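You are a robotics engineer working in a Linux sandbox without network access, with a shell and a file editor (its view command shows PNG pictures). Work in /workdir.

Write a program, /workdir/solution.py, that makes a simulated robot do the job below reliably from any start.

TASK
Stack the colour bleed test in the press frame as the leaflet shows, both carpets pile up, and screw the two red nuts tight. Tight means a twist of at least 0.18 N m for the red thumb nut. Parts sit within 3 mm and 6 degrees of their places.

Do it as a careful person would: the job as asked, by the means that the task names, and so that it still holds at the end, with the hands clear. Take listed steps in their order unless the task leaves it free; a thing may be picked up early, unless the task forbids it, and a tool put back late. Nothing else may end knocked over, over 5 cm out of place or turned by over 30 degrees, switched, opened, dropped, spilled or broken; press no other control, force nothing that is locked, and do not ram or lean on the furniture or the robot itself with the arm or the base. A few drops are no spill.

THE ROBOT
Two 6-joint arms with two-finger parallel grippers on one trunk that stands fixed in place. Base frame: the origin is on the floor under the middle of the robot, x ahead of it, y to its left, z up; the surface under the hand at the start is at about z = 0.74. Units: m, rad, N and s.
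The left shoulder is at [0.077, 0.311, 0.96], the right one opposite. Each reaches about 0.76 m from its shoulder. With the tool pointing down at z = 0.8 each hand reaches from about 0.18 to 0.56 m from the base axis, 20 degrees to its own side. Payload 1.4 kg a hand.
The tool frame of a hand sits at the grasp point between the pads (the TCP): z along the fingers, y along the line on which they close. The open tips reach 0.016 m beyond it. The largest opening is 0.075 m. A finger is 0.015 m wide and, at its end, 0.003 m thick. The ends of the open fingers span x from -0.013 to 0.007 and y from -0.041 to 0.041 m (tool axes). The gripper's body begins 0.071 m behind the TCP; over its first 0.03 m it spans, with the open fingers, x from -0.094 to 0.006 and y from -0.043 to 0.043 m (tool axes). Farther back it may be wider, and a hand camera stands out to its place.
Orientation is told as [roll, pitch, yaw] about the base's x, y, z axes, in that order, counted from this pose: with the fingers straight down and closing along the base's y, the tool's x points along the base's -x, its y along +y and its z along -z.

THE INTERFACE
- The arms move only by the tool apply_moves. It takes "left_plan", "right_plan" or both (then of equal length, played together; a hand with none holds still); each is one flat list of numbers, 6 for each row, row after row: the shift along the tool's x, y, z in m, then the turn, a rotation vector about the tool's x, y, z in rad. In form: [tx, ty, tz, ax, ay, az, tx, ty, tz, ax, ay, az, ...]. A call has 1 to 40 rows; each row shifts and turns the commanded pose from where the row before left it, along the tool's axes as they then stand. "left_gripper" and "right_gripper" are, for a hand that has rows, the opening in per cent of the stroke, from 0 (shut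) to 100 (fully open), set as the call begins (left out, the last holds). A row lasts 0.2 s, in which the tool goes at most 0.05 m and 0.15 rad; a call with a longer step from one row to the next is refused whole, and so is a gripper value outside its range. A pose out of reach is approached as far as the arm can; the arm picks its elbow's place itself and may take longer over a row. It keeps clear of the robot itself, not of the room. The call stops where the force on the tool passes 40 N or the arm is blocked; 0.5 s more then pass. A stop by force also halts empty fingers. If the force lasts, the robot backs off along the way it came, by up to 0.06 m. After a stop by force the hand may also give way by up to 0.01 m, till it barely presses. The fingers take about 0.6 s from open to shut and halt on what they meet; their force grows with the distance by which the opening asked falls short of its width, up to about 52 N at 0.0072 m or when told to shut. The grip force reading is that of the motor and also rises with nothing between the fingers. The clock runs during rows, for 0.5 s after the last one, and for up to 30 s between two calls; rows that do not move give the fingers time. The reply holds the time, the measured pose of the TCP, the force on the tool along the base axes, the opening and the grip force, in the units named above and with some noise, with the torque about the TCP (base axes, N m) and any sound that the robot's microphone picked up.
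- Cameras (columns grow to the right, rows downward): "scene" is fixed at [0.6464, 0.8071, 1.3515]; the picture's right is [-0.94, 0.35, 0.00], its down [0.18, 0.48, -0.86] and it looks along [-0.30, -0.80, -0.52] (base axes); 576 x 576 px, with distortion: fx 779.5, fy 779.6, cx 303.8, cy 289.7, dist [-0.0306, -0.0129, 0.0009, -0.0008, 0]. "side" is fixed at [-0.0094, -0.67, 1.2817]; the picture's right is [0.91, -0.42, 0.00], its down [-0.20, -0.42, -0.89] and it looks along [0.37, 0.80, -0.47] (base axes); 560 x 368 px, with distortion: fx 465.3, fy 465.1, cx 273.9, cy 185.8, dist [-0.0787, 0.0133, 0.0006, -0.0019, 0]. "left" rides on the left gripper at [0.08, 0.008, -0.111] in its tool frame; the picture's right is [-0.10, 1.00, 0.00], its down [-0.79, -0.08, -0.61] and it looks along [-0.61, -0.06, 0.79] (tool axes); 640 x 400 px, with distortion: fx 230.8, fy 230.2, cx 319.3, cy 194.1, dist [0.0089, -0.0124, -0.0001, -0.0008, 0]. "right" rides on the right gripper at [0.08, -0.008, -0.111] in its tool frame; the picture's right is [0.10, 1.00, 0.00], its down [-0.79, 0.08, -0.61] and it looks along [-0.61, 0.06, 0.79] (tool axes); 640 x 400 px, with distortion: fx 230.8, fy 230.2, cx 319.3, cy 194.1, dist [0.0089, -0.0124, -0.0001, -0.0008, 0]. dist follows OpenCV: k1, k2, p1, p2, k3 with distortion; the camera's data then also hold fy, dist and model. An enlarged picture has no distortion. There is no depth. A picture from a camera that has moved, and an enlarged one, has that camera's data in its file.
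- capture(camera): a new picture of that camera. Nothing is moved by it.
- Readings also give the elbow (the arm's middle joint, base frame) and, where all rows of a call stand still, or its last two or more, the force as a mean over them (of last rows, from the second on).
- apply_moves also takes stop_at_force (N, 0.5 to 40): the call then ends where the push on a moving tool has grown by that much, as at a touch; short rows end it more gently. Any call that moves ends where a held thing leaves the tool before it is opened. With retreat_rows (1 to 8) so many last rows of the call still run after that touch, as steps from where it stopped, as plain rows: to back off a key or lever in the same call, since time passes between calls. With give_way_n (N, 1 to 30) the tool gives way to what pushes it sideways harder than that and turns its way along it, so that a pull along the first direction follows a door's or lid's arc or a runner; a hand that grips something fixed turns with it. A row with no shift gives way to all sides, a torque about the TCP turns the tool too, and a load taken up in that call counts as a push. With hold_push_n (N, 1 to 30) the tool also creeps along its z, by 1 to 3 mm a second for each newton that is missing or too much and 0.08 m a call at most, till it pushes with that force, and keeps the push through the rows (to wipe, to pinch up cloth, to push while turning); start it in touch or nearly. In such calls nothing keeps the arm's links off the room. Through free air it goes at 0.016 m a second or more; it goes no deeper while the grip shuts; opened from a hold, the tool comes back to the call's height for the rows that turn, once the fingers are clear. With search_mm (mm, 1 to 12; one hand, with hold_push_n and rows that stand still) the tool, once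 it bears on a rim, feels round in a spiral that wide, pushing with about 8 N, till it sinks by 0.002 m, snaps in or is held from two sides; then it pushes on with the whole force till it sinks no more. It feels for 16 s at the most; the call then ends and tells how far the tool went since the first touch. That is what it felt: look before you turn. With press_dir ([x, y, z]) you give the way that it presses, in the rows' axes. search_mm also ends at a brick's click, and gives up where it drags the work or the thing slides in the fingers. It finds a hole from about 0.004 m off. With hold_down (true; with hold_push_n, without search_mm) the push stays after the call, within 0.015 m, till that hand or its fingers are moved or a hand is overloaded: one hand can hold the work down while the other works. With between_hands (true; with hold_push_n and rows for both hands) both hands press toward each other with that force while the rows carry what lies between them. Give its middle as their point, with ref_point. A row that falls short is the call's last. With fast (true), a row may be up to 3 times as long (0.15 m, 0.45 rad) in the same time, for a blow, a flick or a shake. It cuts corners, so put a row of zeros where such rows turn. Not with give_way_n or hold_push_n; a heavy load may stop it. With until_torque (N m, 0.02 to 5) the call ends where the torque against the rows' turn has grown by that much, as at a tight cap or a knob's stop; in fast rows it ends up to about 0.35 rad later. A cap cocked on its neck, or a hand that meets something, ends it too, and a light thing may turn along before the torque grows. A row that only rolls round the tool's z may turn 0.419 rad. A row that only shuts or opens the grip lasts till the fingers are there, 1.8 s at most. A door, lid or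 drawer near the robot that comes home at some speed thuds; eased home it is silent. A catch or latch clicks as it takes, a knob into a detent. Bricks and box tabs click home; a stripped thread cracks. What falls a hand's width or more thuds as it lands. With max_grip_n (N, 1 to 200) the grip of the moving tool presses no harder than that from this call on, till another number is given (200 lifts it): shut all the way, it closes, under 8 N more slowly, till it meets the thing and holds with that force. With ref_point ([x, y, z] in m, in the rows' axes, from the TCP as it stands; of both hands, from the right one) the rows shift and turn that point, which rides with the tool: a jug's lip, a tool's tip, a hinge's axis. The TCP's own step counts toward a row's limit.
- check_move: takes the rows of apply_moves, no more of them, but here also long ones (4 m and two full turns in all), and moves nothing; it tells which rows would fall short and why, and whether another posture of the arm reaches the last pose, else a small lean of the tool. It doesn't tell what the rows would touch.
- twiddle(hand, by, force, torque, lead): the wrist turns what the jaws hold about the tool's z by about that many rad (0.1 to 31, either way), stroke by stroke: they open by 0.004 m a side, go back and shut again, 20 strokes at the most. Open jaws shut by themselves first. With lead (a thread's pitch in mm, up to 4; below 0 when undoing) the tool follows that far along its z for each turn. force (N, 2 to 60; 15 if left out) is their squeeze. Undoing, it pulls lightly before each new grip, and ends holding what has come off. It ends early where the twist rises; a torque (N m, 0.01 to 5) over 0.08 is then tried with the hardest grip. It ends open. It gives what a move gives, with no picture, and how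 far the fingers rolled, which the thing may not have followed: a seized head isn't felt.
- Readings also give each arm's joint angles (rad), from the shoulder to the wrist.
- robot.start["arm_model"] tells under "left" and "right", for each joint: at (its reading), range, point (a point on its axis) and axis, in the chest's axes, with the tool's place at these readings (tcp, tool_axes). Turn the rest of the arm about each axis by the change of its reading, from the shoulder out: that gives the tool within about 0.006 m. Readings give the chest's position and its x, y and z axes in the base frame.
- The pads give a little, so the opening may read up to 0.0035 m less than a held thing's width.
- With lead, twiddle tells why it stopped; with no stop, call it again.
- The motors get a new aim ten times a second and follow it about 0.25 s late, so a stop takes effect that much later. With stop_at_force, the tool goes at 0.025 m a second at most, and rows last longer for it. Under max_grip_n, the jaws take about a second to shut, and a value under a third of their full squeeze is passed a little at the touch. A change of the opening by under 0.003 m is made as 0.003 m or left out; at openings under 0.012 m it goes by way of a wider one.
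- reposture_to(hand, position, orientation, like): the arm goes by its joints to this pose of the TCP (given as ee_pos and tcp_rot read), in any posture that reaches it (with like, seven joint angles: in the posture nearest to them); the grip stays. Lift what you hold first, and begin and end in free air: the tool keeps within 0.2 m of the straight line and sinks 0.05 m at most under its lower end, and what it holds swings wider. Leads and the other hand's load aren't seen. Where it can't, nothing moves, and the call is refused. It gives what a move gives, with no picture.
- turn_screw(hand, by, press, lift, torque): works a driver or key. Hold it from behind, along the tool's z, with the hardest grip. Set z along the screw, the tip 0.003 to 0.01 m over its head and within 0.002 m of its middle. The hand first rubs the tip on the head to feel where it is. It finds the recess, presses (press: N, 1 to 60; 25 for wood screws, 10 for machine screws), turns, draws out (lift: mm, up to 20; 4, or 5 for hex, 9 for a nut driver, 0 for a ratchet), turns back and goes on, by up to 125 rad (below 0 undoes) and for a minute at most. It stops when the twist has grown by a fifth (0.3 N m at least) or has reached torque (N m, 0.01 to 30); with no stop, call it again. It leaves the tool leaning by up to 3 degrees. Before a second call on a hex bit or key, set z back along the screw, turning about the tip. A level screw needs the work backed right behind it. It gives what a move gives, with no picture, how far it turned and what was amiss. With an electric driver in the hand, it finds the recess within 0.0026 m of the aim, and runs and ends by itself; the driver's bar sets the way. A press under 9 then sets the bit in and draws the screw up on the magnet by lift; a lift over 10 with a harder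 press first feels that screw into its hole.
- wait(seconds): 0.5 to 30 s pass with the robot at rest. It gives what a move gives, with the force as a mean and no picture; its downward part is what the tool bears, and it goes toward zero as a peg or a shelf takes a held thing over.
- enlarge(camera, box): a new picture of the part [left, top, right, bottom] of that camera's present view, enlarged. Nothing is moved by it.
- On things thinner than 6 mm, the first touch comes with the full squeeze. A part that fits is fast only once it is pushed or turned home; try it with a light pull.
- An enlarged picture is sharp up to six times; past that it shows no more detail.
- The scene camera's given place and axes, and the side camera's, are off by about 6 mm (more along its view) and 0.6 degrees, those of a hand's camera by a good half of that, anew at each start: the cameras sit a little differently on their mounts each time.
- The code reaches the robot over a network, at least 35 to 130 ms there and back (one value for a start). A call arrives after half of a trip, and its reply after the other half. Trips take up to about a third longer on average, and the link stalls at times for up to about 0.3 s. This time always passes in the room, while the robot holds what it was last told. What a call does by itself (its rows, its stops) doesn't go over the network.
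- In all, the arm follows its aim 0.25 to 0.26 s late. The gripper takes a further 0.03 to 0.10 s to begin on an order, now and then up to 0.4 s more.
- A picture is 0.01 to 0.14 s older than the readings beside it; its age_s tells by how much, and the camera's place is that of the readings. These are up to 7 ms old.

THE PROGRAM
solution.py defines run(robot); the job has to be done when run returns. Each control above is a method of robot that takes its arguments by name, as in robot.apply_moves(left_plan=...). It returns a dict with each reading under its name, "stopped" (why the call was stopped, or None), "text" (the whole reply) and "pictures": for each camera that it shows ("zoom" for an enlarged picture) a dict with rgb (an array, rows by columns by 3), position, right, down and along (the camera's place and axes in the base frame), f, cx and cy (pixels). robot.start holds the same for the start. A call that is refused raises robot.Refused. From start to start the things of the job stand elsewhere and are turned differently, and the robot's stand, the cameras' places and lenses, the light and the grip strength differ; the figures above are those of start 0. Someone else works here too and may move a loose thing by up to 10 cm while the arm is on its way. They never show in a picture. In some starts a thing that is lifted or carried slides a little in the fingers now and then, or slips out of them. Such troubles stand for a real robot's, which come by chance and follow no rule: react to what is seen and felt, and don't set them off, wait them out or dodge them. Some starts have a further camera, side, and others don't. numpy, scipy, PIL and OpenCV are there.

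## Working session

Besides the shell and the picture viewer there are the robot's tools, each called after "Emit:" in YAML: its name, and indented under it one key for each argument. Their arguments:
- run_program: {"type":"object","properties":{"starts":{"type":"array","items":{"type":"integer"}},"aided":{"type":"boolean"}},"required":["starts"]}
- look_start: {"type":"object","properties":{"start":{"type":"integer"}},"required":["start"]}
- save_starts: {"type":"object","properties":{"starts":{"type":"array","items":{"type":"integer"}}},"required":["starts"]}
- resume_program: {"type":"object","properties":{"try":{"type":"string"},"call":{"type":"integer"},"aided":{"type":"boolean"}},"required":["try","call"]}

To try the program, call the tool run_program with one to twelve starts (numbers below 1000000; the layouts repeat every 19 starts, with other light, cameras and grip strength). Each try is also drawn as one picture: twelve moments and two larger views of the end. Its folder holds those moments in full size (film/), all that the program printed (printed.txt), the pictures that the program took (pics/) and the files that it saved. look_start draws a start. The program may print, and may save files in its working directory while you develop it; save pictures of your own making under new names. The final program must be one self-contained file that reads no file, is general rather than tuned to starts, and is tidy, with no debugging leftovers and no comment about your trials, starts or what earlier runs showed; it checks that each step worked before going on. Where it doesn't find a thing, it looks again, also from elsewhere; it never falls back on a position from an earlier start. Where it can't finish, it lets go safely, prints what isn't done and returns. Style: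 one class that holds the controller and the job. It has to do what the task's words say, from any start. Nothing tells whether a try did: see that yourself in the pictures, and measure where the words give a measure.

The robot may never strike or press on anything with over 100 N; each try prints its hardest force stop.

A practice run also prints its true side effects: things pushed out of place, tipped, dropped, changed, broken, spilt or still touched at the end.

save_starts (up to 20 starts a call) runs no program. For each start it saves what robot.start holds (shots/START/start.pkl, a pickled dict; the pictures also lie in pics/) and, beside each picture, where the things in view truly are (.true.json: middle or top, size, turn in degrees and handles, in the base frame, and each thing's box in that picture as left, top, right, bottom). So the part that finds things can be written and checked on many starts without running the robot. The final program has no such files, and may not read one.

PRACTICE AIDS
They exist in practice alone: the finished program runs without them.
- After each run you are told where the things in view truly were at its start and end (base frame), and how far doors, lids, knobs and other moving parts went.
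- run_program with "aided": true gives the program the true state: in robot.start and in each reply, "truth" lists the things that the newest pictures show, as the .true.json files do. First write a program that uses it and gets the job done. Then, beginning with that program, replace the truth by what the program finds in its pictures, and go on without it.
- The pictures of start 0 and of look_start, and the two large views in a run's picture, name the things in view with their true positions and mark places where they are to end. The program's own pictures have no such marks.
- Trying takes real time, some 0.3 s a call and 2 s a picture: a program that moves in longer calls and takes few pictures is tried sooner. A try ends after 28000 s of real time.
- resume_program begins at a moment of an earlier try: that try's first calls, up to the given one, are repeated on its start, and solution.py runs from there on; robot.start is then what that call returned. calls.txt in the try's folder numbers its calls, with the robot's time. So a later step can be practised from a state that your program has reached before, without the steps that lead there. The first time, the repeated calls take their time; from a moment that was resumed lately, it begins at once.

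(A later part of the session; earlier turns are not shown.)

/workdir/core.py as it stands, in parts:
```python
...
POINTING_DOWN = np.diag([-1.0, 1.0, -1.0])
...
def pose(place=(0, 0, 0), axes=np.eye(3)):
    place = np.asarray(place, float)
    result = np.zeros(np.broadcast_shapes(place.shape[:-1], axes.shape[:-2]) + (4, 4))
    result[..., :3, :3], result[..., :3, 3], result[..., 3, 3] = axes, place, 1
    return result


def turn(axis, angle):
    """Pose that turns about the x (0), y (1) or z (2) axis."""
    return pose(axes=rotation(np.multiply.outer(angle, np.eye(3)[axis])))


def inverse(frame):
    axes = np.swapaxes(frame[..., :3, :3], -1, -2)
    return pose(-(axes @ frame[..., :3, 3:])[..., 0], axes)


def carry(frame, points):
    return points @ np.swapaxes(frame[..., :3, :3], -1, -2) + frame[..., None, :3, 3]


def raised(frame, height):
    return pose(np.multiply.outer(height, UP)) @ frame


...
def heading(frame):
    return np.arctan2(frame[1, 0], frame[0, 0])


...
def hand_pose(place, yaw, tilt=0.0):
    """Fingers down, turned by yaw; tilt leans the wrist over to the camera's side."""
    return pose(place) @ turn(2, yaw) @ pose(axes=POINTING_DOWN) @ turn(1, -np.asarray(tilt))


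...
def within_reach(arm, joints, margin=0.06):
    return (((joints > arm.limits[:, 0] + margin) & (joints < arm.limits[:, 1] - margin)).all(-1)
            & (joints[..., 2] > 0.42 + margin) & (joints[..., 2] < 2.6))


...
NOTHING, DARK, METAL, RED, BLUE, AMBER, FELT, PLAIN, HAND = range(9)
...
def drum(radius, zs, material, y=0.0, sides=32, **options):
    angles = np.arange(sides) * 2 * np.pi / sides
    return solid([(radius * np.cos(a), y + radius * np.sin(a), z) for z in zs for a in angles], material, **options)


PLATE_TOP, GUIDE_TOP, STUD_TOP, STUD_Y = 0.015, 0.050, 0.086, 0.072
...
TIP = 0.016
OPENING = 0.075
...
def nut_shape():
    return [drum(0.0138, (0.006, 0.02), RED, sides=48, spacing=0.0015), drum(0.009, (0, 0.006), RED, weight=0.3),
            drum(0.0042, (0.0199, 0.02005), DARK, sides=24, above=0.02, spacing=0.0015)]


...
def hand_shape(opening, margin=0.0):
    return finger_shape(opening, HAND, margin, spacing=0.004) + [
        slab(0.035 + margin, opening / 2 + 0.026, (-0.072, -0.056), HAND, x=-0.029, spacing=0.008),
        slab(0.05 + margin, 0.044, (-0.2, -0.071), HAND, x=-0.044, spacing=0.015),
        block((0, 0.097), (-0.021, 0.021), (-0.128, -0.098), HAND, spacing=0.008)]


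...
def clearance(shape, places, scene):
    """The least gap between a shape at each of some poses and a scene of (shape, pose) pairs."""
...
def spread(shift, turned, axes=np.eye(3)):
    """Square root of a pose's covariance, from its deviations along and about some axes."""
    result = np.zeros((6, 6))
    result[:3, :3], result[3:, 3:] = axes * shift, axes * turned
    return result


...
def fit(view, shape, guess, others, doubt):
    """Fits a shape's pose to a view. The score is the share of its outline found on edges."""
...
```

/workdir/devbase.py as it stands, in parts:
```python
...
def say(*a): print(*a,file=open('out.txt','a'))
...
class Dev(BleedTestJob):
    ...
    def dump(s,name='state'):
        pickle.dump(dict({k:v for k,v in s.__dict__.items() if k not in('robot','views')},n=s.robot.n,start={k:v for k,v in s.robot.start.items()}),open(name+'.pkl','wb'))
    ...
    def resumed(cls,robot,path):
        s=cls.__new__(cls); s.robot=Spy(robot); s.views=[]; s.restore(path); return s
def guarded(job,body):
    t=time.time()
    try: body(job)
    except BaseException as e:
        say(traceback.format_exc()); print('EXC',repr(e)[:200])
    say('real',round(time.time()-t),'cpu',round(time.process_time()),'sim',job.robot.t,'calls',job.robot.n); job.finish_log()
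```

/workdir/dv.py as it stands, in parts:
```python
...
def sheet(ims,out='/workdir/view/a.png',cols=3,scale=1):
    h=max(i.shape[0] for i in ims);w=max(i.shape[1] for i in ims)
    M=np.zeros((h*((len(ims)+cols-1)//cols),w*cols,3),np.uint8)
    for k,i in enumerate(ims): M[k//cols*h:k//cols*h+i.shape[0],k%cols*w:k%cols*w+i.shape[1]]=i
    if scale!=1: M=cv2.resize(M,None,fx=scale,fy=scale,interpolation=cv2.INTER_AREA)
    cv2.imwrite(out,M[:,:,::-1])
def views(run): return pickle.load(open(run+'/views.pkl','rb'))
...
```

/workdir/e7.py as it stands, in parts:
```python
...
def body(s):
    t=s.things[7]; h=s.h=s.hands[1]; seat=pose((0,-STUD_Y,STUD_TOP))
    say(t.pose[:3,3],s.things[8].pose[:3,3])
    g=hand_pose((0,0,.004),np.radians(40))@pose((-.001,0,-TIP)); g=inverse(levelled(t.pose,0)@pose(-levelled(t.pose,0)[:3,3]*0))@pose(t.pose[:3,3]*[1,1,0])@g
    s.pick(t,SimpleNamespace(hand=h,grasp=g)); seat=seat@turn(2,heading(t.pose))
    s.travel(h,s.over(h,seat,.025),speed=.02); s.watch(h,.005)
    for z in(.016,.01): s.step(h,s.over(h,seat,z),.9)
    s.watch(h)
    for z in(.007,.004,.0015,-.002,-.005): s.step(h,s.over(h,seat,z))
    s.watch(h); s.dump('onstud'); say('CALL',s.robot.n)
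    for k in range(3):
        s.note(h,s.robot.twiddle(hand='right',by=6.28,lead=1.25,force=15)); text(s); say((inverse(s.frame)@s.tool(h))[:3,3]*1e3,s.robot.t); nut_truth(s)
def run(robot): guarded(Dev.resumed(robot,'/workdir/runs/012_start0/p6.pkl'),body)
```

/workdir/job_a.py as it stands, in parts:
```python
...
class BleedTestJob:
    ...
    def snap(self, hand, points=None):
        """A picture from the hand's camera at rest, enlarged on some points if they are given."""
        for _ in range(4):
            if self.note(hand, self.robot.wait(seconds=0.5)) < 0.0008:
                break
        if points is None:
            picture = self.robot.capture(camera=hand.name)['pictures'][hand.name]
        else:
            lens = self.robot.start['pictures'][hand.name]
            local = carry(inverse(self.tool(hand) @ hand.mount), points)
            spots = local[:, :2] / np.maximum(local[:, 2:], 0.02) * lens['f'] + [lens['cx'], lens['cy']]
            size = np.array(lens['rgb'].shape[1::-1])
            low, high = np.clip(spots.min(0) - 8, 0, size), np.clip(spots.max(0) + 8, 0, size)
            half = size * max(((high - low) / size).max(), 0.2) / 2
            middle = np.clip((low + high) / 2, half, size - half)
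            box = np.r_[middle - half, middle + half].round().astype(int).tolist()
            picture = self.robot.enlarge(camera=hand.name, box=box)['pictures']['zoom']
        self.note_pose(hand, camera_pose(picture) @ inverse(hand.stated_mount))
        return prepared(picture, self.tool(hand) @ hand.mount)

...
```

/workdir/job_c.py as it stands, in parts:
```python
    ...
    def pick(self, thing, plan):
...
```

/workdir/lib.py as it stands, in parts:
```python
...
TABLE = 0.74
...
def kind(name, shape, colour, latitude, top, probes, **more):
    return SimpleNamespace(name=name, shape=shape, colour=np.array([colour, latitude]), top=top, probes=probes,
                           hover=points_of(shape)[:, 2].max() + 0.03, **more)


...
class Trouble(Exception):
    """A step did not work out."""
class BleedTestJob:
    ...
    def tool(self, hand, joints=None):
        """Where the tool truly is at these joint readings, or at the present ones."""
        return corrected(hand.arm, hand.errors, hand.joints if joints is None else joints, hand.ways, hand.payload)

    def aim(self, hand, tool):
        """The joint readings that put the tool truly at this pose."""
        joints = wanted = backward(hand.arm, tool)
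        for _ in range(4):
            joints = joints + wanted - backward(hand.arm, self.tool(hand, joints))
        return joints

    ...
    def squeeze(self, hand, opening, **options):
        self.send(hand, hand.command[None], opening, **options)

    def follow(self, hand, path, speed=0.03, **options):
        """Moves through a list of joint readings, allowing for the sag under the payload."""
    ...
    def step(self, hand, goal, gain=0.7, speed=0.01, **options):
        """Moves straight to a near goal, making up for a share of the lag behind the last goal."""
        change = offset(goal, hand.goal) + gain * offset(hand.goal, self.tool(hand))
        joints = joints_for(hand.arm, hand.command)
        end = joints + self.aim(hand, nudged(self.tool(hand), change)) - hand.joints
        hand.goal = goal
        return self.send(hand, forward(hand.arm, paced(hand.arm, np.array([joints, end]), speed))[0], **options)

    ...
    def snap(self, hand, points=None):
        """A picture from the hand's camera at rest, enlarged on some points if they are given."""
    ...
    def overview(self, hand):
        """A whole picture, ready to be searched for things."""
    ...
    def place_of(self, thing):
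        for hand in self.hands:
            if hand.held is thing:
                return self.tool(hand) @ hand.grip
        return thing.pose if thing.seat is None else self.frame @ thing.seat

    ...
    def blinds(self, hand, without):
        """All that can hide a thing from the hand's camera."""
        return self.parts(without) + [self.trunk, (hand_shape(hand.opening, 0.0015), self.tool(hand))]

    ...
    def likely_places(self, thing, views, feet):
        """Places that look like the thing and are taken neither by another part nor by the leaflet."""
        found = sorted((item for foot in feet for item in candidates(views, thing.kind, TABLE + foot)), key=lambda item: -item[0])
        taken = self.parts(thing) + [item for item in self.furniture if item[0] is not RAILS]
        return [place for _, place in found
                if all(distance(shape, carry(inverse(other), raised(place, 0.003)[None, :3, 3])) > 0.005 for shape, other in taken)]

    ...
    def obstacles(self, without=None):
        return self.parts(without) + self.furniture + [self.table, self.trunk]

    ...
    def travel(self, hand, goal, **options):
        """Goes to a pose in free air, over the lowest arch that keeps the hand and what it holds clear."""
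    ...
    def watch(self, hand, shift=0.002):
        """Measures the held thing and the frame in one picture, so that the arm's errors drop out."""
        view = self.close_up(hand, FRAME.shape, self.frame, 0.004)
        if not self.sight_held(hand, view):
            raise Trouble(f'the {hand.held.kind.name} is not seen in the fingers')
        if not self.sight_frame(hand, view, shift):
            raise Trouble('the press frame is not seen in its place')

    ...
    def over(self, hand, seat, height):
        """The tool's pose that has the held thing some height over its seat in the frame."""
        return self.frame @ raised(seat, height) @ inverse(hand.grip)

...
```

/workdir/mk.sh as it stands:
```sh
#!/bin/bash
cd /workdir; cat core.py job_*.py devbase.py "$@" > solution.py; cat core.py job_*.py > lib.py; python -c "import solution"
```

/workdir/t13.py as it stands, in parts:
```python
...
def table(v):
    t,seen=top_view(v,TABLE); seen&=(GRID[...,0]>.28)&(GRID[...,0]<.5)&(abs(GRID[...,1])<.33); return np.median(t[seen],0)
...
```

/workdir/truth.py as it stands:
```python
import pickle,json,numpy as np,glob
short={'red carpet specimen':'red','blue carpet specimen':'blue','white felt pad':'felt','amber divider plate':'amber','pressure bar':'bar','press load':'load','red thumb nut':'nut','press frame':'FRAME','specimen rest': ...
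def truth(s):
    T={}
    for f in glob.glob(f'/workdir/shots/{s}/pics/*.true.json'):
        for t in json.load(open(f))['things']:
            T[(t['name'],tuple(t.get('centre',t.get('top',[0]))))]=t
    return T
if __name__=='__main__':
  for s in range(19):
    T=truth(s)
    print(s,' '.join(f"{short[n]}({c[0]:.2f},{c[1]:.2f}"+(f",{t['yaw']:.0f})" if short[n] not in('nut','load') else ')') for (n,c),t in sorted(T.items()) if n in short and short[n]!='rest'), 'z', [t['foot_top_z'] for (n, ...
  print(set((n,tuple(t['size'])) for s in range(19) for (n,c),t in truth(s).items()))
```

Emit:
resume_program:
  try: "012_start0"
  call: 381
  aided: true

```text
start 0: the program ran to its end; ended at 556 s after 5 calls; force stops 0; side effects: none; picture: runs/013_start0/film.png
truly, at the start (base frame, m): red carpet specimen middle [0.31, 0.208, 0.757], turned -81.0 degrees; white felt pad middle [0.385, 0.217, 0.755], turned -80.0 degrees; amber divider plate middle [0.418, -0.179, 0.755], turned -95.0 degrees; blue carpet specimen middle [0.343, -0.175, 0.757], turned -91.0 degrees; white felt pad middle [0.459, 0.227, 0.755], turned -85.0 degrees; pressure bar middle [0.217, 0.152, 0.754], turned -86.0 degrees; press load middle [0.219, -0.186, 0.771], turned -147.0 degrees; red thumb nut middle [0.473, 0.011, 0.75], turned 32.0 degrees; red thumb nut middle [0.258, -0.101, 0.75], turned 90.0 degrees; specimen rest middle [0.38, -0.177, 0.746], turned -93.0 degrees; blue tube plug middle [0.226, 0.453, 0.747], turned 1.0 degrees; blue tube plug middle [0.306, 0.453, 0.747], turned 1.0 degrees; press frame middle [0.385, 0.025, 0.783], turned -90.0 degrees; green tube plug middle [0.266, 0.633, 0.747], turned 1.0 degrees; green tube plug middle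 [0.186, 0.633, 0.747], turned 1.0 degrees; yellow tube plug middle [0.346, 0.633, 0.747], turned 1.0 degrees
truly, at the end (base frame, m): red carpet specimen middle [0.386, 0.025, 0.76], turned -90.0 degrees; white felt pad middle [0.384, 0.026, 0.768], turned -90.0 degrees; amber divider plate middle [0.384, 0.026, 0.774], turned -90.0 degrees; blue carpet specimen middle [0.385, 0.026, 0.782], turned -90.0 degrees; white felt pad middle [0.384, 0.024, 0.789], turned -90.0 degrees; pressure bar middle [0.385, 0.024, 0.806], turned 90.0 degrees; press load middle [0.385, 0.025, 0.833], turned 35.0 degrees; red thumb nut middle [0.496, -0.045, 0.75], turned 32.0 degrees; red thumb nut middle [0.258, -0.101, 0.75], turned 90.0 degrees; press frame middle [0.385, 0.025, 0.783], turned -90.0 degrees; specimen rest middle [0.38, -0.177, 0.746], turned -93.0 degrees; leaflet middle [0.649, -0.053, 0.873], turned -87.0 degrees; blue tube plug middle [0.226, 0.453, 0.747], turned 1.0 degrees; blue tube plug middle [0.306, 0.453, 0.747], turned 1.0 degrees; specimen rest middle [0.385, 0.217, 0.746], turned -83.0 degrees; green tube plug middle [0.266, 0.633, 0.747], turned 1.0 degrees
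EXC Trouble('the thumb nut is not where it was')
```

```bash
cd /workdir && head -3 runs/013_start0/out.txt; sed -i 's/t=s.things\[7\]; h=s.h/t=s.things[8]; h=s.h/' e7.py && sed -i 's/np.radians(40))/np.radians(60))/' e7.py && ./mk.sh e7.py
```

```text
[0.466 0.021 0.74 ] [ 0.256 -0.093  0.74 ]
    fit 386 thumb nut 0.06 93 [-5.4 -2.7 -0.5  0.  -0.  -0. ]
Traceback (most recent call last):
```

Emit:
resume_program:
  try: "012_start0"
  call: 381
  aided: true

```text
start 0: the program ran to its end; ended at 552 s after 4 calls; force stops 0; side effects: none; picture: runs/014_start0/film.png
truly, at the start (base frame, m): red carpet specimen middle [0.31, 0.208, 0.757], turned -81.0 degrees; white felt pad middle [0.385, 0.217, 0.755], turned -80.0 degrees; amber divider plate middle [0.418, -0.179, 0.755], turned -95.0 degrees; blue carpet specimen middle [0.343, -0.175, 0.757], turned -91.0 degrees; white felt pad middle [0.459, 0.227, 0.755], turned -85.0 degrees; pressure bar middle [0.217, 0.152, 0.754], turned -86.0 degrees; press load middle [0.219, -0.186, 0.771], turned -147.0 degrees; red thumb nut middle [0.473, 0.011, 0.75], turned 32.0 degrees; red thumb nut middle [0.258, -0.101, 0.75], turned 90.0 degrees; specimen rest middle [0.38, -0.177, 0.746], turned -93.0 degrees; blue tube plug middle [0.226, 0.453, 0.747], turned 1.0 degrees; blue tube plug middle [0.306, 0.453, 0.747], turned 1.0 degrees; press frame middle [0.385, 0.025, 0.783], turned -90.0 degrees; green tube plug middle [0.266, 0.633, 0.747], turned 1.0 degrees; green tube plug middle [0.186, 0.633, 0.747], turned 1.0 degrees; yellow tube plug middle [0.346, 0.633, 0.747], turned 1.0 degrees
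truly, at the end (base frame, m): red carpet specimen middle [0.386, 0.025, 0.76], turned -90.0 degrees; white felt pad middle [0.384, 0.026, 0.768], turned -90.0 degrees; amber divider plate middle [0.384, 0.026, 0.774], turned -90.0 degrees; blue carpet specimen middle [0.385, 0.026, 0.782], turned -90.0 degrees; white felt pad middle [0.384, 0.024, 0.789], turned -90.0 degrees; pressure bar middle [0.385, 0.024, 0.806], turned 90.0 degrees; press load middle [0.385, 0.025, 0.833], turned 35.0 degrees; red thumb nut middle [0.473, 0.011, 0.75], turned 32.0 degrees; red thumb nut middle [0.236, -0.157, 0.75], turned 90.0 degrees; specimen rest middle [0.38, -0.177, 0.746], turned -93.0 degrees; press frame middle [0.385, 0.025, 0.783], turned -90.0 degrees; blue tube plug middle [0.226, 0.453, 0.747], turned 1.0 degrees; blue tube plug middle [0.306, 0.453, 0.747], turned 1.0 degrees; specimen rest middle [0.385, 0.217, 0.746], turned -83.0 degrees; green tube plug middle [0.266, 0.633, 0.747], turned 1.0 degrees; green tube plug middle [0.186, 0.633, 0.747], turned 1.0 degrees
EXC Trouble('the thumb nut is not where it was')
```

```bash
cd /workdir && cat >> job_c.py <<'E'

    def look_around(self, hand, place):
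        """Yields views of a place's surroundings from high above it."""
        bearing = np.arctan2(*(place - hand.arm.points[0])[1::-1])
        for yaw in (0.0, 1.3, -1.3):
            for tilt in np.radians([10, -10, 25, 40]) * (-1 if yaw == 0 else 1):
                goal = pose([*place[:2], TABLE]) @ hand_pose((0, 0, 0), bearing + yaw, tilt) @ pose((-0.03, 0, -0.19))
                if within_reach(hand.arm, self.aim(hand, goal)) and clearance(hand_shape(OPENING), goal[None], self.obstacles()) > 0.025:
                    self.travel(hand, goal, opening=OPENING)
                    yield self.overview(hand)
                    break

    def search(self, hand, thing):
        """Finds a thing anew: first round its last place, then all over the table."""
        last, thing.pose, views = thing.pose, None, []
        for view in self.look_around(hand, last[:3, 3]):
            views.append(view)
            for place in self.likely_places(thing, views, thing.kind.feet):
                found = fit(view, thing.shape, place, self.blinds(hand, thing), spread([0.004, 0.004, 0.002], [0.001, 0.001, 0.05]))
                if found.score > 0.6:
                    thing.pose = found.pose
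                    return
        raise Trouble(f'the {thing.kind.name} is nowhere to be seen')
E
python - <<'E'
s=open('/workdir/e7.py').read()
a=s.index("    g=hand_pose"); b=s.index("    s.travel(h,s.over")
s=s[:a]+"""    G=lambda:SimpleNamespace(hand=h,grasp=turn(2,-heading(t.pose))@hand_pose((0,0,.004),np.radians(60))@pose((-.001,0,-TIP)))
    try: s.pick(t,G())
    except Trouble: s.search(h,t); say(t.pose[:3,3]); s.pick(t,G())
    seat=seat@turn(2,heading(t.pose))
"""+s[b:]
open('/workdir/e7.py','w').write(s)
E
./mk.sh e7.py
```

```text
(no output)
```

Emit:
resume_program:
  try: "012_start0"
  call: 381
  aided: true

```text
start 0: the program ran to its end; ended at 562 s after 13 calls; force stops 0; side effects: none; picture: runs/015_start0/film.png
truly, at the start (base frame, m): red carpet specimen middle [0.31, 0.208, 0.757], turned -81.0 degrees; white felt pad middle [0.385, 0.217, 0.755], turned -80.0 degrees; amber divider plate middle [0.418, -0.179, 0.755], turned -95.0 degrees; blue carpet specimen middle [0.343, -0.175, 0.757], turned -91.0 degrees; white felt pad middle [0.459, 0.227, 0.755], turned -85.0 degrees; pressure bar middle [0.217, 0.152, 0.754], turned -86.0 degrees; press load middle [0.219, -0.186, 0.771], turned -147.0 degrees; red thumb nut middle [0.473, 0.011, 0.75], turned 32.0 degrees; red thumb nut middle [0.258, -0.101, 0.75], turned 90.0 degrees; specimen rest middle [0.38, -0.177, 0.746], turned -93.0 degrees; blue tube plug middle [0.226, 0.453, 0.747], turned 1.0 degrees; blue tube plug middle [0.306, 0.453, 0.747], turned 1.0 degrees; press frame middle [0.385, 0.025, 0.783], turned -90.0 degrees; green tube plug middle [0.266, 0.633, 0.747], turned 1.0 degrees; green tube plug middle [0.186, 0.633, 0.747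], turned 1.0 degrees; yellow tube plug middle [0.346, 0.633, 0.747], turned 1.0 degrees
truly, at the end (base frame, m): red carpet specimen middle [0.386, 0.025, 0.76], turned -90.0 degrees; white felt pad middle [0.384, 0.026, 0.768], turned -90.0 degrees; amber divider plate middle [0.384, 0.026, 0.774], turned -90.0 degrees; blue carpet specimen middle [0.385, 0.026, 0.782], turned -90.0 degrees; white felt pad middle [0.384, 0.024, 0.789], turned -90.0 degrees; pressure bar middle [0.385, 0.024, 0.806], turned 90.0 degrees; press load middle [0.385, 0.025, 0.833], turned 35.0 degrees; red thumb nut middle [0.473, 0.011, 0.75], turned 32.0 degrees; red thumb nut middle [0.236, -0.157, 0.75], turned 90.0 degrees; specimen rest middle [0.38, -0.177, 0.746], turned -93.0 degrees; press frame middle [0.385, 0.025, 0.783], turned -90.0 degrees; blue tube plug middle [0.226, 0.453, 0.747], turned 1.0 degrees; blue tube plug middle [0.306, 0.453, 0.747], turned 1.0 degrees; specimen rest middle [0.385, 0.217, 0.746], turned -83.0 degrees; green tube plug middle [0.266, 0.633, 0.747], turned 1.0 degrees; green tube plug middle [0.186, 0.633, 0.747], turned 1.0 degrees
EXC Trouble('the thumb nut is not where it was')
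```

```bash
cd /workdir && cat runs/015_start0/out.txt | cut -c1-420 | sed 's/  */ /g'
```

```text
[ 0.256 -0.093 0.74 ] [ 0.256 -0.093 0.74 ]
 fit 385 thumb nut 0.03 94 [-0.1 2.9 0.2 -0. -0. 0. ]
 fit 388 thumb nut 0.86 88 [-2.3 -3.1 0.7 -0. 0. 0.5]
[ 0.2387 -0.1501 0.7407]
 fit 391 thumb nut 0.71 92 [ 0.6 1.3 0.4 0.1 -0. -3. ]
 step 392 err [ 1. 0.4 2. 6.3 -7.5 -0.3] lag [-0.7 0.6 0.6] F [0.3, 0.6, 0.9]
 fit 394 thumb nut 0.59 92 [ 0.4 0.6 -0.6 0. -0. 0.1]
Traceback (most recent call last):
 File "solution.py", line 1066, in body
 try: s.pick(t,G())
 ~~~~~~^^^^^^^
 File "solution.py", line 902, in pick
 raise Trouble(f'the {part.name} is not where it was')
<run_path>.Trouble: the thumb nut is not where it was

During handling of the above exception, another exception occurred:

Traceback (most recent call last):
 File "solution.py", line 1055, in guarded
 try: body(job)
 ~~~~^^^^^
 File "solution.py", line 1067, in body
 except Trouble: s.search(h,t); say(t.pose[:3,3]); s.pick(t,G())
 ~~~~~~^^^^^^^
 File "solution.py", line 905, in pick
 raise Trouble(f'the {part.name} is not where it was')
<run_path>.Trouble: the thumb nut is not where it was

real 14 cpu 1 sim 561.7 calls 394
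```

```bash
cd /workdir && rm view/a.png; python - <<'E'
from dv import *
ims=[cv2.resize(np.clip(cv2.imread(f'runs/015_start0/v{n:04d}.jpg')[60:340,180:460,::-1]*1.3,0,255).astype(np.uint8),None,fx=2,fy=2,interpolation=cv2.INTER_CUBIC) for n in (391,394)]
sheet(ims,cols=2)
E
```

```text
(no output)
```

View /workdir/view/a.png

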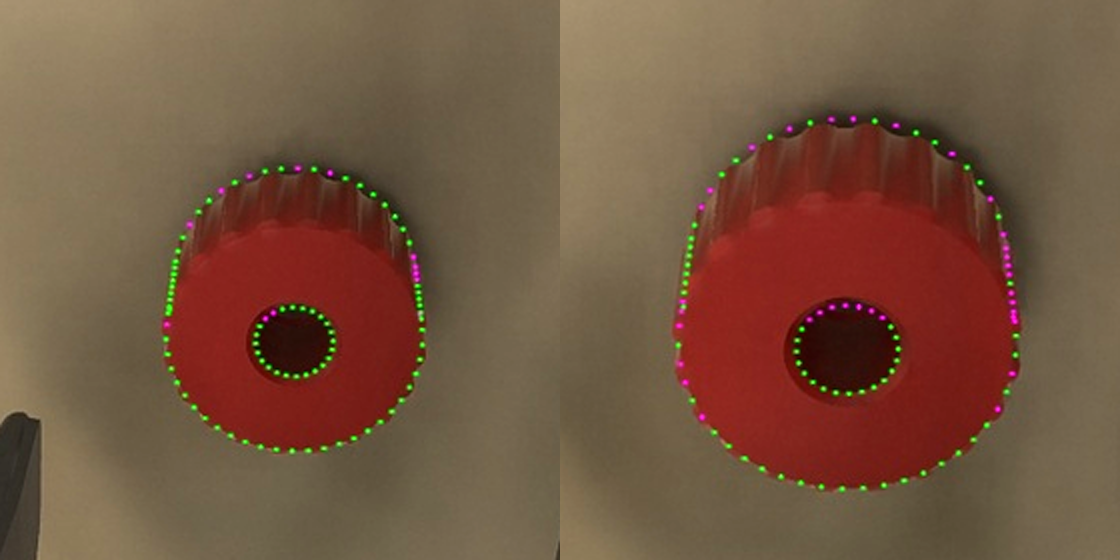

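```bash
cd /workdir && python - <<'E'
s=open('core.py').read()
s=s.replace("drum(0.0138, (0.006, 0.02), RED","drum(0.0137, (0.0063, 0.0195), RED").replace("drum(0.009, (0, 0.006), RED","drum(0.009, (0, 0.0063), RED").replace("drum(0.0042, (0.0199, 0.02005), DARK, sides=24, above=0.02,","drum(0.0042, (0.0194, 0.01955), DARK, sides=24, above=0.0195,")
open('core.py','w').write(s)
s=open('job_a.py').read()
s=s.replace("max(((high - low) / size).max(), 0.2)","max(((high - low) / size).max(), 0.4)")
open('job_a.py','w').write(s)
E
./mk.sh e7.py
```

```text
(no output)
```

Emit:
resume_program:
  try: "012_start0"
  call: 381
  aided: true

```text
start 0: the program ran to its end; ended at 799 s after 45 calls; force stops 0; side effects: none; picture: runs/016_start0/film.png
truly, at the start (base frame, m): red carpet specimen middle [0.31, 0.208, 0.757], turned -81.0 degrees; white felt pad middle [0.385, 0.217, 0.755], turned -80.0 degrees; amber divider plate middle [0.418, -0.179, 0.755], turned -95.0 degrees; blue carpet specimen middle [0.343, -0.175, 0.757], turned -91.0 degrees; white felt pad middle [0.459, 0.227, 0.755], turned -85.0 degrees; pressure bar middle [0.217, 0.152, 0.754], turned -86.0 degrees; press load middle [0.219, -0.186, 0.771], turned -147.0 degrees; red thumb nut middle [0.473, 0.011, 0.75], turned 32.0 degrees; red thumb nut middle [0.258, -0.101, 0.75], turned 90.0 degrees; specimen rest middle [0.38, -0.177, 0.746], turned -93.0 degrees; blue tube plug middle [0.226, 0.453, 0.747], turned 1.0 degrees; blue tube plug middle [0.306, 0.453, 0.747], turned 1.0 degrees; press frame middle [0.385, 0.025, 0.783], turned -90.0 degrees; green tube plug middle [0.266, 0.633, 0.747], turned 1.0 degrees; green tube plug middle [0.186, 0.633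, 0.747], turned 1.0 degrees; yellow tube plug middle [0.346, 0.633, 0.747], turned 1.0 degrees
truly, at the end (base frame, m): red carpet specimen middle [0.386, 0.025, 0.76], turned -90.0 degrees; white felt pad middle [0.384, 0.026, 0.768], turned -90.0 degrees; amber divider plate middle [0.384, 0.026, 0.774], turned -90.0 degrees; blue carpet specimen middle [0.385, 0.026, 0.782], turned -89.0 degrees; white felt pad middle [0.385, 0.024, 0.789], turned -89.0 degrees; pressure bar middle [0.384, 0.025, 0.806], turned 90.0 degrees; press load middle [0.384, 0.025, 0.833], turned 35.0 degrees; red thumb nut middle [0.473, 0.011, 0.75], turned 32.0 degrees; red thumb nut middle [0.385, -0.047, 0.82], turned -43.0 degrees; press frame middle [0.385, 0.025, 0.783], turned -90.0 degrees; specimen rest middle [0.38, -0.177, 0.746], turned -93.0 degrees; blue tube plug middle [0.226, 0.453, 0.747], turned 1.0 degrees; blue tube plug middle [0.306, 0.453, 0.747], turned 1.0 degrees; leaflet middle [0.649, -0.053, 0.873], turned -87.0 degrees; specimen rest middle [0.385, 0.217, 0.746], turned -83.0 degrees; green tube plug middle [0.266, 0.633, 0.747], turned 1.0 degrees
```

```bash
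cd /workdir && cat runs/016_start0/out.txt | cut -c1-520 | sed 's/  */ /g'
```

```text
[ 0.256 -0.093 0.74 ] [ 0.256 -0.093 0.74 ]
 fit 385 thumb nut 0.03 94 [-3. 0.6 -0.1 -0. -0. 0. ]
 fit 389 thumb nut 0.86 88 [-2.1 -3.2 0.8 -0. 0. 0.5]
[ 0.2389 -0.1502 0.7408]
 fit 392 thumb nut 0.78 94 [ 0.3 0.8 1.5 0. -0. -2.4]
 step 393 err [ 0.6 0.7 2. 6.2 -5.5 1.7] lag [-0.5 -0. 1.1] F [-0.1, -0.3, 0.8]
 fit 395 thumb nut 0.80 93 [ 0. -0. 0.5 0. -0. -0.3]
 step 396 err [ 1.2 0.9 0.4 6.1 -5.1 2. ] lag [0.4 0.8 1. ] F [0.2, 0.7, 0.5]
 step 397 err [-0.1 -0.8 -0.1 -1.8 1.9 -0.3] lag [-0.7 0.5 0.8] F [2.0, 0.8, 0.2]
 step 398 err [ 0.3 -0.1 -0.5 -2.1 2.2 -0.1] lag [-0.3 0.6 0.4] F [-0.1, 0.0, 1.1]
 squeeze 399 0.0264 20.4
 fit 402 thumb nut 0.69 52 [-0.1 -0.4 -0.6 0.1 0.1 0. ]
 fit 402 thumb nut 0.81 52 [ 0.9 1.4 -2.5 38.1 -22. -0.1]
 fit 406 thumb nut 0.80 51 [-0. 0. -0.2 0. 0.1 0. ]
 fit 406 thumb nut 0.79 52 [ 0.2 0.4 -1.5 -22.2 12.1 0.2]
 fit 406 press frame 0.87 206 [-0.4 0.6 0.1 -7.4 -2.1 3.2]
 TRUTH thumb nut true [ -2. -73. 123.] 77.0 5 mine-true [ 0.8 -0.1 -2.7] yaw -90.3 tilt 0.7
 step 407 err [ 2.6 -1. 3.7 8.2 -8.1 -4. ] lag [-0.3 1. 2.9] F [2.4, 1.0, 1.0]
 step 408 err [ 0.7 -1.2 -0.4 -2.6 -0.5 0.5] lag [ 0.2 -0.1 2.1] F [0.4, 0.1, 0.9]
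 fit 410 thumb nut 0.81 51 [-0. 0. -0.2 0. 0.1 0. ]
 fit 410 thumb nut 0.82 52 [ 0.2 0.5 -1.4 -16. 8.7 -0. ]
 fit 410 press frame 0.86 172 [ 0.6 -0.4 -0.1 1.4 -0.6 -1.7]
 TRUTH thumb nut true [ -1. -73. 108.] 77.0 6 mine-true [ 0.8 0.4 -2.3] yaw -90.1 tilt 0.3
 step 411 err [-0. 0.3 -0.7 -2.6 1.3 3. ] lag [ 0.3 -0.2 1.6] F [0.9, 0.6, -0.2]
 step 412 err [-1. 0.1 -2. -1.4 1.3 2.6] lag [-0. -0.8 0.6] F [6.7, 4.2, -0.4]
 step 413 err [-1.1 -0.4 0.1 -4.4 2.4 2.7] lag [-1.1 -1.1 0.9] F [-2.4, -2.4, -0.1]
 step 414 err [ 0.8 1.7 1.5 5.3 -6.7 3.4] lag [0.5 0.4 2.4] F [1.0, 0.8, -0.3]
 step 415 err [ 0.2 0.7 0.9 3.9 -4.2 1.7] lag [0.4 0.5 2.4] F [-1.7, -0.9, 1.1]
 fit 417 thumb nut 0.87 52 [ 0. 0. -0.2 0. 0.1 0. ]
 fit 417 thumb nut 0.88 52 [ 0.1 0.3 -1.1 -17.2 9.4 -0.1]
 fit 417 press frame 0.86 155 [-0.3 -0.1 -0. 2. -0. -0.6]
 TRUTH thumb nut true [ 0. -72. 95.] 77.0 5 mine-true [ 0.6 0.8 -3.1] yaw -90.1 tilt 0.2
CALL 417
 TXT ['fingers rolled: 2.147', 'strokes: 5'] [-0.3, 0.6, -0.6] [0.01, -0.01, 0.05] 0.0748
[ -0.0604 -74.8783 76.3699] 658.7
 T [([0.385, -0.047, 0.82], -43.0, 0)] [([0.385, 0.025, 0.783], -90.0)]
 TXT ['fingers rolled: 0.052', 'strokes: 3'] [-0.1, 1.0, -0.9] [0.0, 0.0, 0.01] 0.0744
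[ -0.0478 -79.3999 59.3618] 731.8
 T [([0.385, -0.047, 0.82], -43.0, 0)] [([0.385, 0.025, 0.783], -90.0)]
 TXT ['fingers rolled: 0.052', 'strokes: 3'] [0.4, -0.1, -0.3] [-0.01, -0.05, 0.03] 0.0752
[ -0.6683 -84.1297 37.8172] 797.7
 T [([0.385, -0.047, 0.82], -43.0, 0)] [([0.385, 0.025, 0.783], -90.0)]
real 212 cpu 4 sim 798.8 calls 426
```

View /workdir/runs/016_start0/film.png

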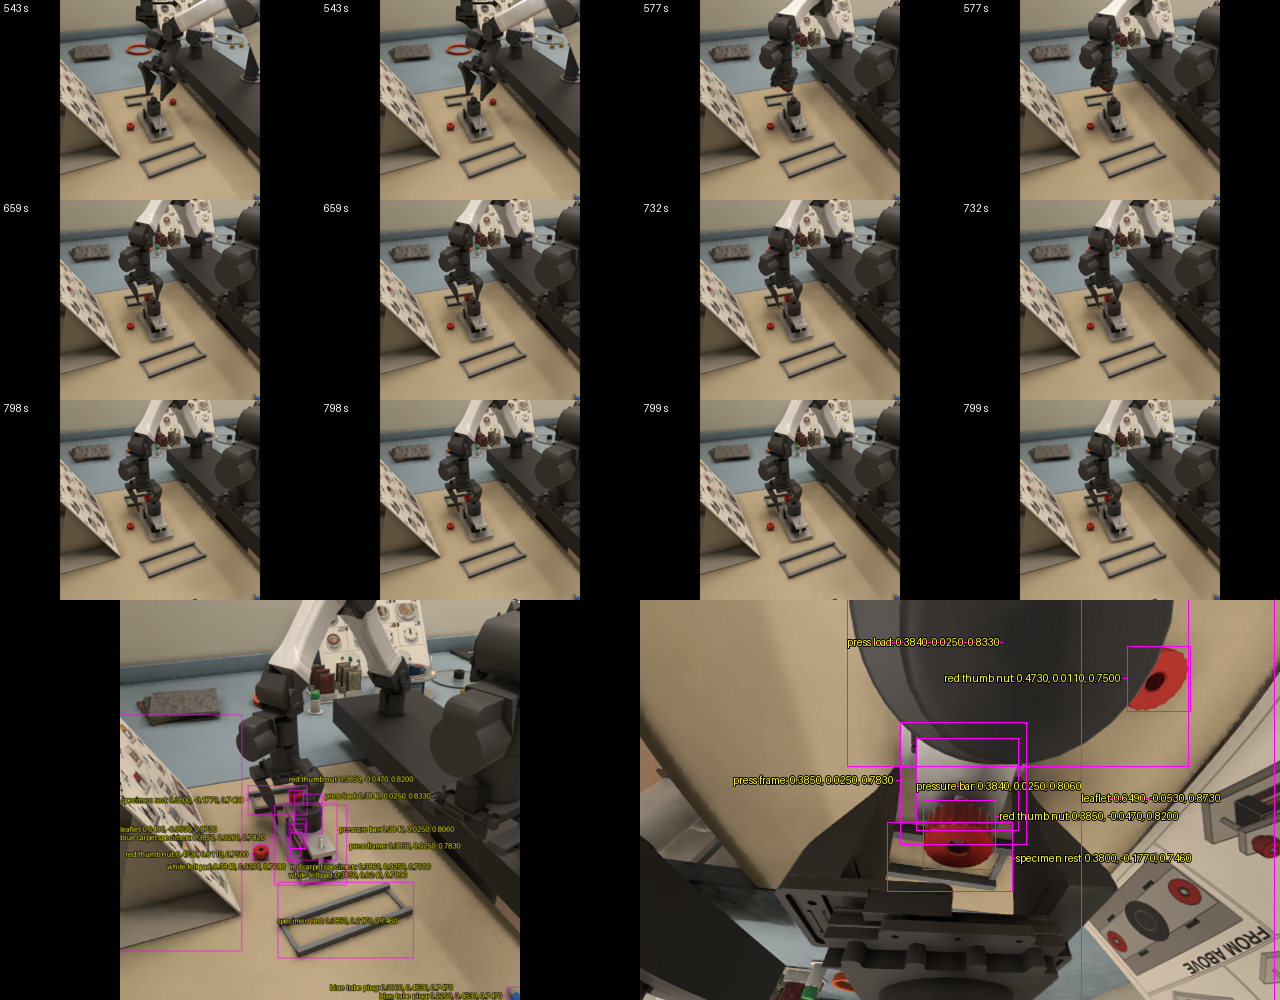

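```bash
cd /workdir && tail -14 runs/016_start0/calls.txt | cut -c1-200; ls runs/016_start0/film; cat runs/016_start0/printed.txt | head
```

```text
413 585.9 s apply_moves
414 586.7 s apply_moves
415 587.6 s apply_moves
416 588.7 s wait
417 588.8 s enlarge
418 658.7 s twiddle
419 659.9 s wait
420 660.0 s capture
421 731.8 s twiddle
422 732.9 s wait
423 733.0 s capture
424 797.7 s twiddle
425 798.8 s wait
426 798.9 s capture
00_543s.png
01_543s.png
02_577s.png
03_577s.png
04_659s.png
05_659s.png
06_732s.png
07_732s.png
08_798s.png
09_798s.png
10_799s.png
11_799s.png
```

```bash
cd /workdir
cat > e8.py <<'E'
def nut_truth(s):
    s.snap(s.h); F=[t for t in s.robot.truth if t['name']=='press frame']; say('   T',[(t['centre'],t['yaw'],t['tilt']) for t in s.robot.truth if 'nut' in t['name'] and t['centre'][2]>.78],[(t['centre'],t['yaw']) for t in F])
def text(s,w): say('  ',w,s.robot.n,s.robot.t,s.reading['stopped'],'F',s.reading['right_force'],'M',s.reading['right_moment'],s.reading['right_gripper_width'],(inverse(s.frame)@s.tool(s.h))[:3,3]*1e3,'yaw %.1f'%np.degrees(heading(s.tool(s.h)@pose(axes=POINTING_DOWN))))
def body(s):
    np.set_printoptions(precision=1)
    t=s.things[8]; h=s.h=s.hands[1]; seat=pose((0,-STUD_Y,0))@turn(2,heading(s.place_of(t)))
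    for z in(.077,.073,.069,.066,.063): s.step(h,s.over(h,seat,z),.5); nut_truth(s)
    s.dump('down'); say('CALL',s.robot.n)
    c=carry(s.frame,np.array([[0,-STUD_Y,.069]]))[0]
    def at(yaw): return hand_pose(c,np.radians(yaw))@pose((.001,0,-TIP))
    h.held=None; t.seat=raised(seat,.07)
    for k in range(16):
        y0=60 if k==0 else 90
        s.follow(h,s.aim(h,at(np.linspace(y0,-30,9)[1:])),until_torque=.3); text(s,'turned'); stopped=s.reading['stopped']
        s.squeeze(h,.044); nut_truth(s)
        if stopped: break
        s.follow(h,s.aim(h,at(np.linspace(-30,90,9)[1:]))); text(s,'back')
        s.squeeze(h,0,max_grip_n=30)
    s.dump('tight')
def run(robot): guarded(Dev.resumed(robot,'/workdir/runs/016_start0/onstud.pkl'),body)
E
./mk.sh e8.py
```

```text
(no output)
```

Emit:
resume_program:
  try: "016_start0"
  call: 417
  aided: true

```text
start 0: the program ran to its end; ended at 817 s after 112 calls; force stops 0; side effects: none; picture: runs/017_start0/film.png
truly, at the start (base frame, m): red carpet specimen middle [0.31, 0.208, 0.757], turned -81.0 degrees; white felt pad middle [0.385, 0.217, 0.755], turned -80.0 degrees; amber divider plate middle [0.418, -0.179, 0.755], turned -95.0 degrees; blue carpet specimen middle [0.343, -0.175, 0.757], turned -91.0 degrees; white felt pad middle [0.459, 0.227, 0.755], turned -85.0 degrees; pressure bar middle [0.217, 0.152, 0.754], turned -86.0 degrees; press load middle [0.219, -0.186, 0.771], turned -147.0 degrees; red thumb nut middle [0.473, 0.011, 0.75], turned 32.0 degrees; red thumb nut middle [0.258, -0.101, 0.75], turned 90.0 degrees; specimen rest middle [0.38, -0.177, 0.746], turned -93.0 degrees; blue tube plug middle [0.226, 0.453, 0.747], turned 1.0 degrees; blue tube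 plug middle [0.306, 0.453, 0.747], turned 1.0 degrees; press frame middle [0.385, 0.025, 0.783], turned -90.0 degrees; green tube plug middle [0.266, 0.633, 0.747], turned 1.0 degrees; green tube plug middle [0.186, 0.633, 0.747], turned 1.0 degrees; yellow tube plug middle [0.346, 0.633, 0.747], turned 1.0 degrees
truly, at the end (base frame, m): red carpet specimen middle [0.386, 0.025, 0.76], turned -90.0 degrees; white felt pad middle [0.384, 0.026, 0.768], turned -90.0 degrees; amber divider plate middle [0.384, 0.026, 0.774], turned -90.0 degrees; blue carpet specimen middle [0.385, 0.026, 0.782], turned -90.0 degrees; white felt pad middle [0.384, 0.024, 0.789], turned -90.0 degrees; pressure bar middle [0.385, 0.024, 0.806], turned 90.0 degrees; press load middle [0.385, 0.025, 0.833], turned 35.0 degrees; red thumb nut middle [0.473, 0.011, 0.75], turned 32.0 degrees; red thumb nut middle [0.276, -0.117, 0.75], turned 162.0 degrees; specimen rest middle [0.38, -0.177, 0.746], turned -93.0 degrees; blue tube plug middle [0.226, 0.453, 0.747], turned 1.0 degrees; blue tube plug middle [0.306, 0.453, 0.747], turned 1.0 degrees; press frame middle [0.385, 0.025, 0.783], turned -90.0 degrees; specimen rest middle [0.385, 0.217, 0.746], turned -83.0 degrees; green tube plug middle [0.266, 0.633, 0.747], turned 1.0 degrees; yellow tube plug middle [0.346, 0.633, 0.747], turned 1.0 degrees
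```

```bash
cd /workdir && cat runs/017_start0/out.txt | grep -v squeeze | cut -c1-320 | sed 's/  */ /g'
```

```text
 step 418 err [-142.9 -112. 26.1 37.9 -16.5 -37.8] lag [-146.7 -107.5 26. ] F [-1.4, -2.1, -0.6]
 T [] [([0.385, 0.025, 0.783], -90.0)]
 step 421 err [-105.3 -89.4 -36.2 19.9 0.5 -17.6] lag [-147.5 -107.3 27.1] F [-3.1, -1.0, 0.5]
 T [] [([0.385, 0.025, 0.783], -90.0)]
 step 424 err [-92.5 -80.7 -32.8 16. -1.5 -5.5] lag [-145.9 -106.1 26.9] F [-3.5, -2.9, 0.5]
 T [] [([0.385, 0.025, 0.783], -90.0)]
 step 427 err [-94. -85.4 -31.1 -0.3 -1.4 -6.5] lag [-144.7 -106.4 25.4] F [1.2, 1.5, -0.8]
 T [] [([0.385, 0.025, 0.783], -90.0)]
 step 430 err [-92.3 -83.8 -26.4 3.8 -3.4 -1.1] lag [-145.3 -107.4 27.1] F [-1.6, -2.3, -0.6]
 T [] [([0.385, 0.025, 0.783], -90.0)]
CALL 433
 turned 434 604.6 None F [0.7, 1.1, 0.0] M [-0.02, 0.01, 0.03] 0.0 [-147.9 -177.3 109.8] yaw -31.0
 T [] [([0.385, 0.025, 0.783], -90.0)]
 back 438 611.3 None F [0.1, 0.4, 0.3] M [0.01, -0.01, -0.06] 0.0436 [-145.9 -180.9 110.4] yaw 88.0
 turned 440 618.2 None F [1.0, 1.2, -0.5] M [-0.02, 0.01, 0.05] 0.0 [-148.4 -177.3 109.4] yaw -31.0
 T [] [([0.385, 0.025, 0.783], -90.0)]
 back 444 624.9 None F [1.9, 1.1, -0.1] M [0.05, 0.01, -0.05] 0.0436 [-144.7 -181.4 109.9] yaw 87.6
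 turned 446 631.8 None F [2.8, 0.1, -0.1] M [-0.02, -0.01, 0.05] 0.0 [-147.5 -176.5 110. ] yaw -30.7
 T [] [([0.385, 0.025, 0.783], -90.0)]
 back 450 638.7 None F [0.8, 0.7, 0.8] M [-0.05, 0.04, -0.02] 0.0444 [-144.5 -181. 111.1] yaw 87.7
 turned 452 645.4 None F [2.6, 0.6, -0.2] M [0.04, 0.03, 0.05] 0.0 [-147.4 -176.2 109.5] yaw -31.0
 T [] [([0.385, 0.025, 0.783], -90.0)]
 back 456 652.3 None F [0.4, 0.0, 1.0] M [0.0, -0.04, -0.02] 0.0436 [-144.1 -181.4 109.9] yaw 87.9
 turned 458 659.0 None F [2.7, 2.1, 0.4] M [-0.01, 0.05, -0.03] 0.0 [-146.3 -177.2 109.8] yaw -30.6
 T [] [([0.385, 0.025, 0.783], -90.0)]
 back 462 665.9 None F [1.5, 1.0, -0.5] M [-0.01, 0.02, -0.05] 0.0444 [-143.6 -180.9 109.4] yaw 87.8
 turned 464 672.6 None F [-2.5, 0.7, 0.9] M [0.0, -0.04, 0.05] 0.0 [-146.5 -177.2 109.7] yaw -30.7
 T [] [([0.385, 0.025, 0.783], -90.0)]
 back 468 679.5 None F [-0.8, -1.6, -0.9] M [-0.02, 0.01, -0.03] 0.044 [-143.9 -181.6 110.4] yaw 87.7
 turned 470 686.4 None F [-0.6, -0.7, -0.6] M [-0.01, -0.01, 0.07] 0.0 [-146.5 -176.8 108.9] yaw -31.0
 T [] [([0.385, 0.025, 0.783], -90.0)]
 back 474 693.1 None F [0.2, 0.3, 0.4] M [0.02, 0.02, -0.02] 0.0444 [-142.8 -181.5 109.5] yaw 87.5
 turned 476 700.0 None F [0.2, 1.8, -0.4] M [0.01, -0.02, 0.04] 0.0 [-146.4 -176.6 109.6] yaw -30.7
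 T [] [([0.385, 0.025, 0.783], -90.0)]
 back 480 706.7 None F [0.0, -0.3, 0.5] M [-0.02, 0.0, -0.02] 0.0444 [-142.9 -180.9 110. ] yaw 87.7
 turned 482 713.6 None F [0.0, 0.8, -0.5] M [-0.02, 0.02, 0.03] 0.0 [-145.5 -176.4 109.2] yaw -30.9
 T [] [([0.385, 0.025, 0.783], -90.0)]
 back 486 720.3 None F [0.8, 2.3, -1.0] M [-0.04, -0.02, -0.05] 0.0436 [-142.3 -181. 110.2] yaw 87.6
 turned 488 727.1 None F [0.6, 0.9, 1.5] M [0.01, 0.01, 0.02] 0.0 [-146.1 -176.5 108.9] yaw -31.0
 T [] [([0.385, 0.025, 0.783], -90.0)]
 back 492 733.9 None F [0.9, 1.2, -0.7] M [-0.01, 0.01, -0.06] 0.0444 [-142.2 -181.1 108.6] yaw 87.7
 turned 494 740.7 None F [1.1, -0.2, -0.2] M [0.01, -0.01, 0.02] 0.0 [-145. -176.2 109.1] yaw -31.0
 T [] [([0.385, 0.025, 0.783], -90.0)]
 back 498 747.7 None F [1.7, 0.0, 0.3] M [-0.03, 0.05, -0.01] 0.0436 [-141.8 -182.1 109. ] yaw 87.5
 turned 500 754.3 None F [1.0, 0.1, -0.2] M [0.03, 0.03, 0.04] 0.0 [-144.2 -175.7 109.2] yaw -30.9
 T [] [([0.385, 0.025, 0.783], -90.0)]
 back 504 761.2 None F [1.9, 0.7, 0.0] M [0.03, -0.02, -0.01] 0.0436 [-142.9 -181.2 110. ] yaw 87.6
 turned 506 767.8 None F [1.9, 0.4, 0.2] M [-0.02, -0.05, 0.05] 0.0 [-144.1 -176.8 108.8] yaw -31.0
 T [] [([0.385, 0.025, 0.783], -90.0)]
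 back 510 774.6 None F [0.5, -0.9, 0.2] M [0.01, -0.01, -0.01] 0.0436 [-141.6 -181.7 108.9] yaw 87.7
 turned 512 781.2 None F [0.8, 0.5, 0.1] M [-0.04, -0.01, -0.04] 0.0 [-143.8 -176.1 108.1] yaw -30.8
 T [] [([0.385, 0.025, 0.783], -90.0)]
 back 516 788.2 None F [0.7, 0.0, -0.5] M [-0.04, 0.0, -0.02] 0.0444 [-140.6 -181.3 109.4] yaw 87.6
 turned 518 794.9 None F [2.2, 3.1, -0.8] M [0.02, 0.06, 0.07] 0.0 [-144.5 -176.7 108.3] yaw -30.7
 T [] [([0.385, 0.025, 0.783], -90.0)]
 back 522 801.6 None F [2.6, 2.9, -0.3] M [-0.05, -0.03, -0.08] 0.044 [-139.8 -182.5 109.7] yaw 87.5
 turned 524 808.5 None F [2.1, 0.8, 0.2] M [-0.03, 0.03, -0.01] 0.0004 [-144. -176.7 107.7] yaw -30.7
 T [] [([0.385, 0.025, 0.783], -90.0)]
 back 528 815.2 None F [1.9, 2.7, -0.6] M [0.0, -0.03, -0.04] 0.0444 [-139.9 -181.3 109.1] yaw 87.7
real 149 cpu 2 sim 817.4 calls 529
```

```bash
cd /workdir && python - <<'E'
s7=open('e7.py').read(); s8=open('e8.py').read()
a=s7.index("    t=s.things[8]"); b=s7.index("    s.watch(h); s.dump('onstud')")
s8=s8.replace("    t=s.things[8]; h=s.h=s.hands[1]; seat=",s7[a:b]+"    seat=").replace("016_start0/onstud.pkl","012_start0/p6.pkl")
open('e8.py','w').write(s8)
E
./mk.sh e8.py
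```

```text
(no output)
```

Emit:
resume_program:
  try: "012_start0"
  call: 381
  aided: true

```text
start 0: the program ran to its end; ended at 628 s after 64 calls; force stops 0; side effects: none; picture: runs/018_start0/film.png
truly, at the start (base frame, m): red carpet specimen middle [0.31, 0.208, 0.757], turned -81.0 degrees; white felt pad middle [0.385, 0.217, 0.755], turned -80.0 degrees; amber divider plate middle [0.418, -0.179, 0.755], turned -95.0 degrees; blue carpet specimen middle [0.343, -0.175, 0.757], turned -91.0 degrees; white felt pad middle [0.459, 0.227, 0.755], turned -85.0 degrees; pressure bar middle [0.217, 0.152, 0.754], turned -86.0 degrees; press load middle [0.219, -0.186, 0.771], turned -147.0 degrees; red thumb nut middle [0.473, 0.011, 0.75], turned 32.0 degrees; red thumb nut middle [0.258, -0.101, 0.75], turned 90.0 degrees; specimen rest middle [0.38, -0.177, 0.746], turned -93.0 degrees; blue tube plug middle [0.226, 0.453, 0.747], turned 1.0 degrees; blue tube plug middle [0.306, 0.453, 0.747], turned 1.0 degrees; press frame middle [0.385, 0.025, 0.783], turned -90.0 degrees; green tube plug middle [0.266, 0.633, 0.747], turned 1.0 degrees; green tube plug middle [0.186, 0.633, 0.747], turned 1.0 degrees; yellow tube plug middle [0.346, 0.633, 0.747], turned 1.0 degrees
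truly, at the end (base frame, m): red carpet specimen middle [0.385, 0.026, 0.76], turned -91.0 degrees; white felt pad middle [0.383, 0.026, 0.768], turned -91.0 degrees; amber divider plate middle [0.384, 0.027, 0.774], turned -91.0 degrees; blue carpet specimen middle [0.385, 0.026, 0.782], turned -91.0 degrees; white felt pad middle [0.384, 0.025, 0.789], turned -91.0 degrees; pressure bar middle [0.385, 0.025, 0.806], turned 89.0 degrees; press load middle [0.385, 0.025, 0.833], turned 35.0 degrees; red thumb nut middle [0.473, 0.011, 0.75], turned 32.0 degrees; red thumb nut middle [0.383, -0.046, 0.819], turned -146.0 degrees; press frame middle [0.384, 0.026, 0.783], turned -91.0 degrees; specimen rest middle [0.38, -0.177, 0.746], turned -93.0 degrees; blue tube plug middle [0.226, 0.453, 0.747], turned 1.0 degrees; blue tube plug middle [0.306, 0.453, 0.747], turned 1.0 degrees; leaflet middle [0.649, -0.053, 0.873], turned -87.0 degrees; specimen rest middle [0.385, 0.217, 0.746], turned -83.0 degrees; green tube plug middle [0.266, 0.633, 0.747], turned 1.0 degrees
```

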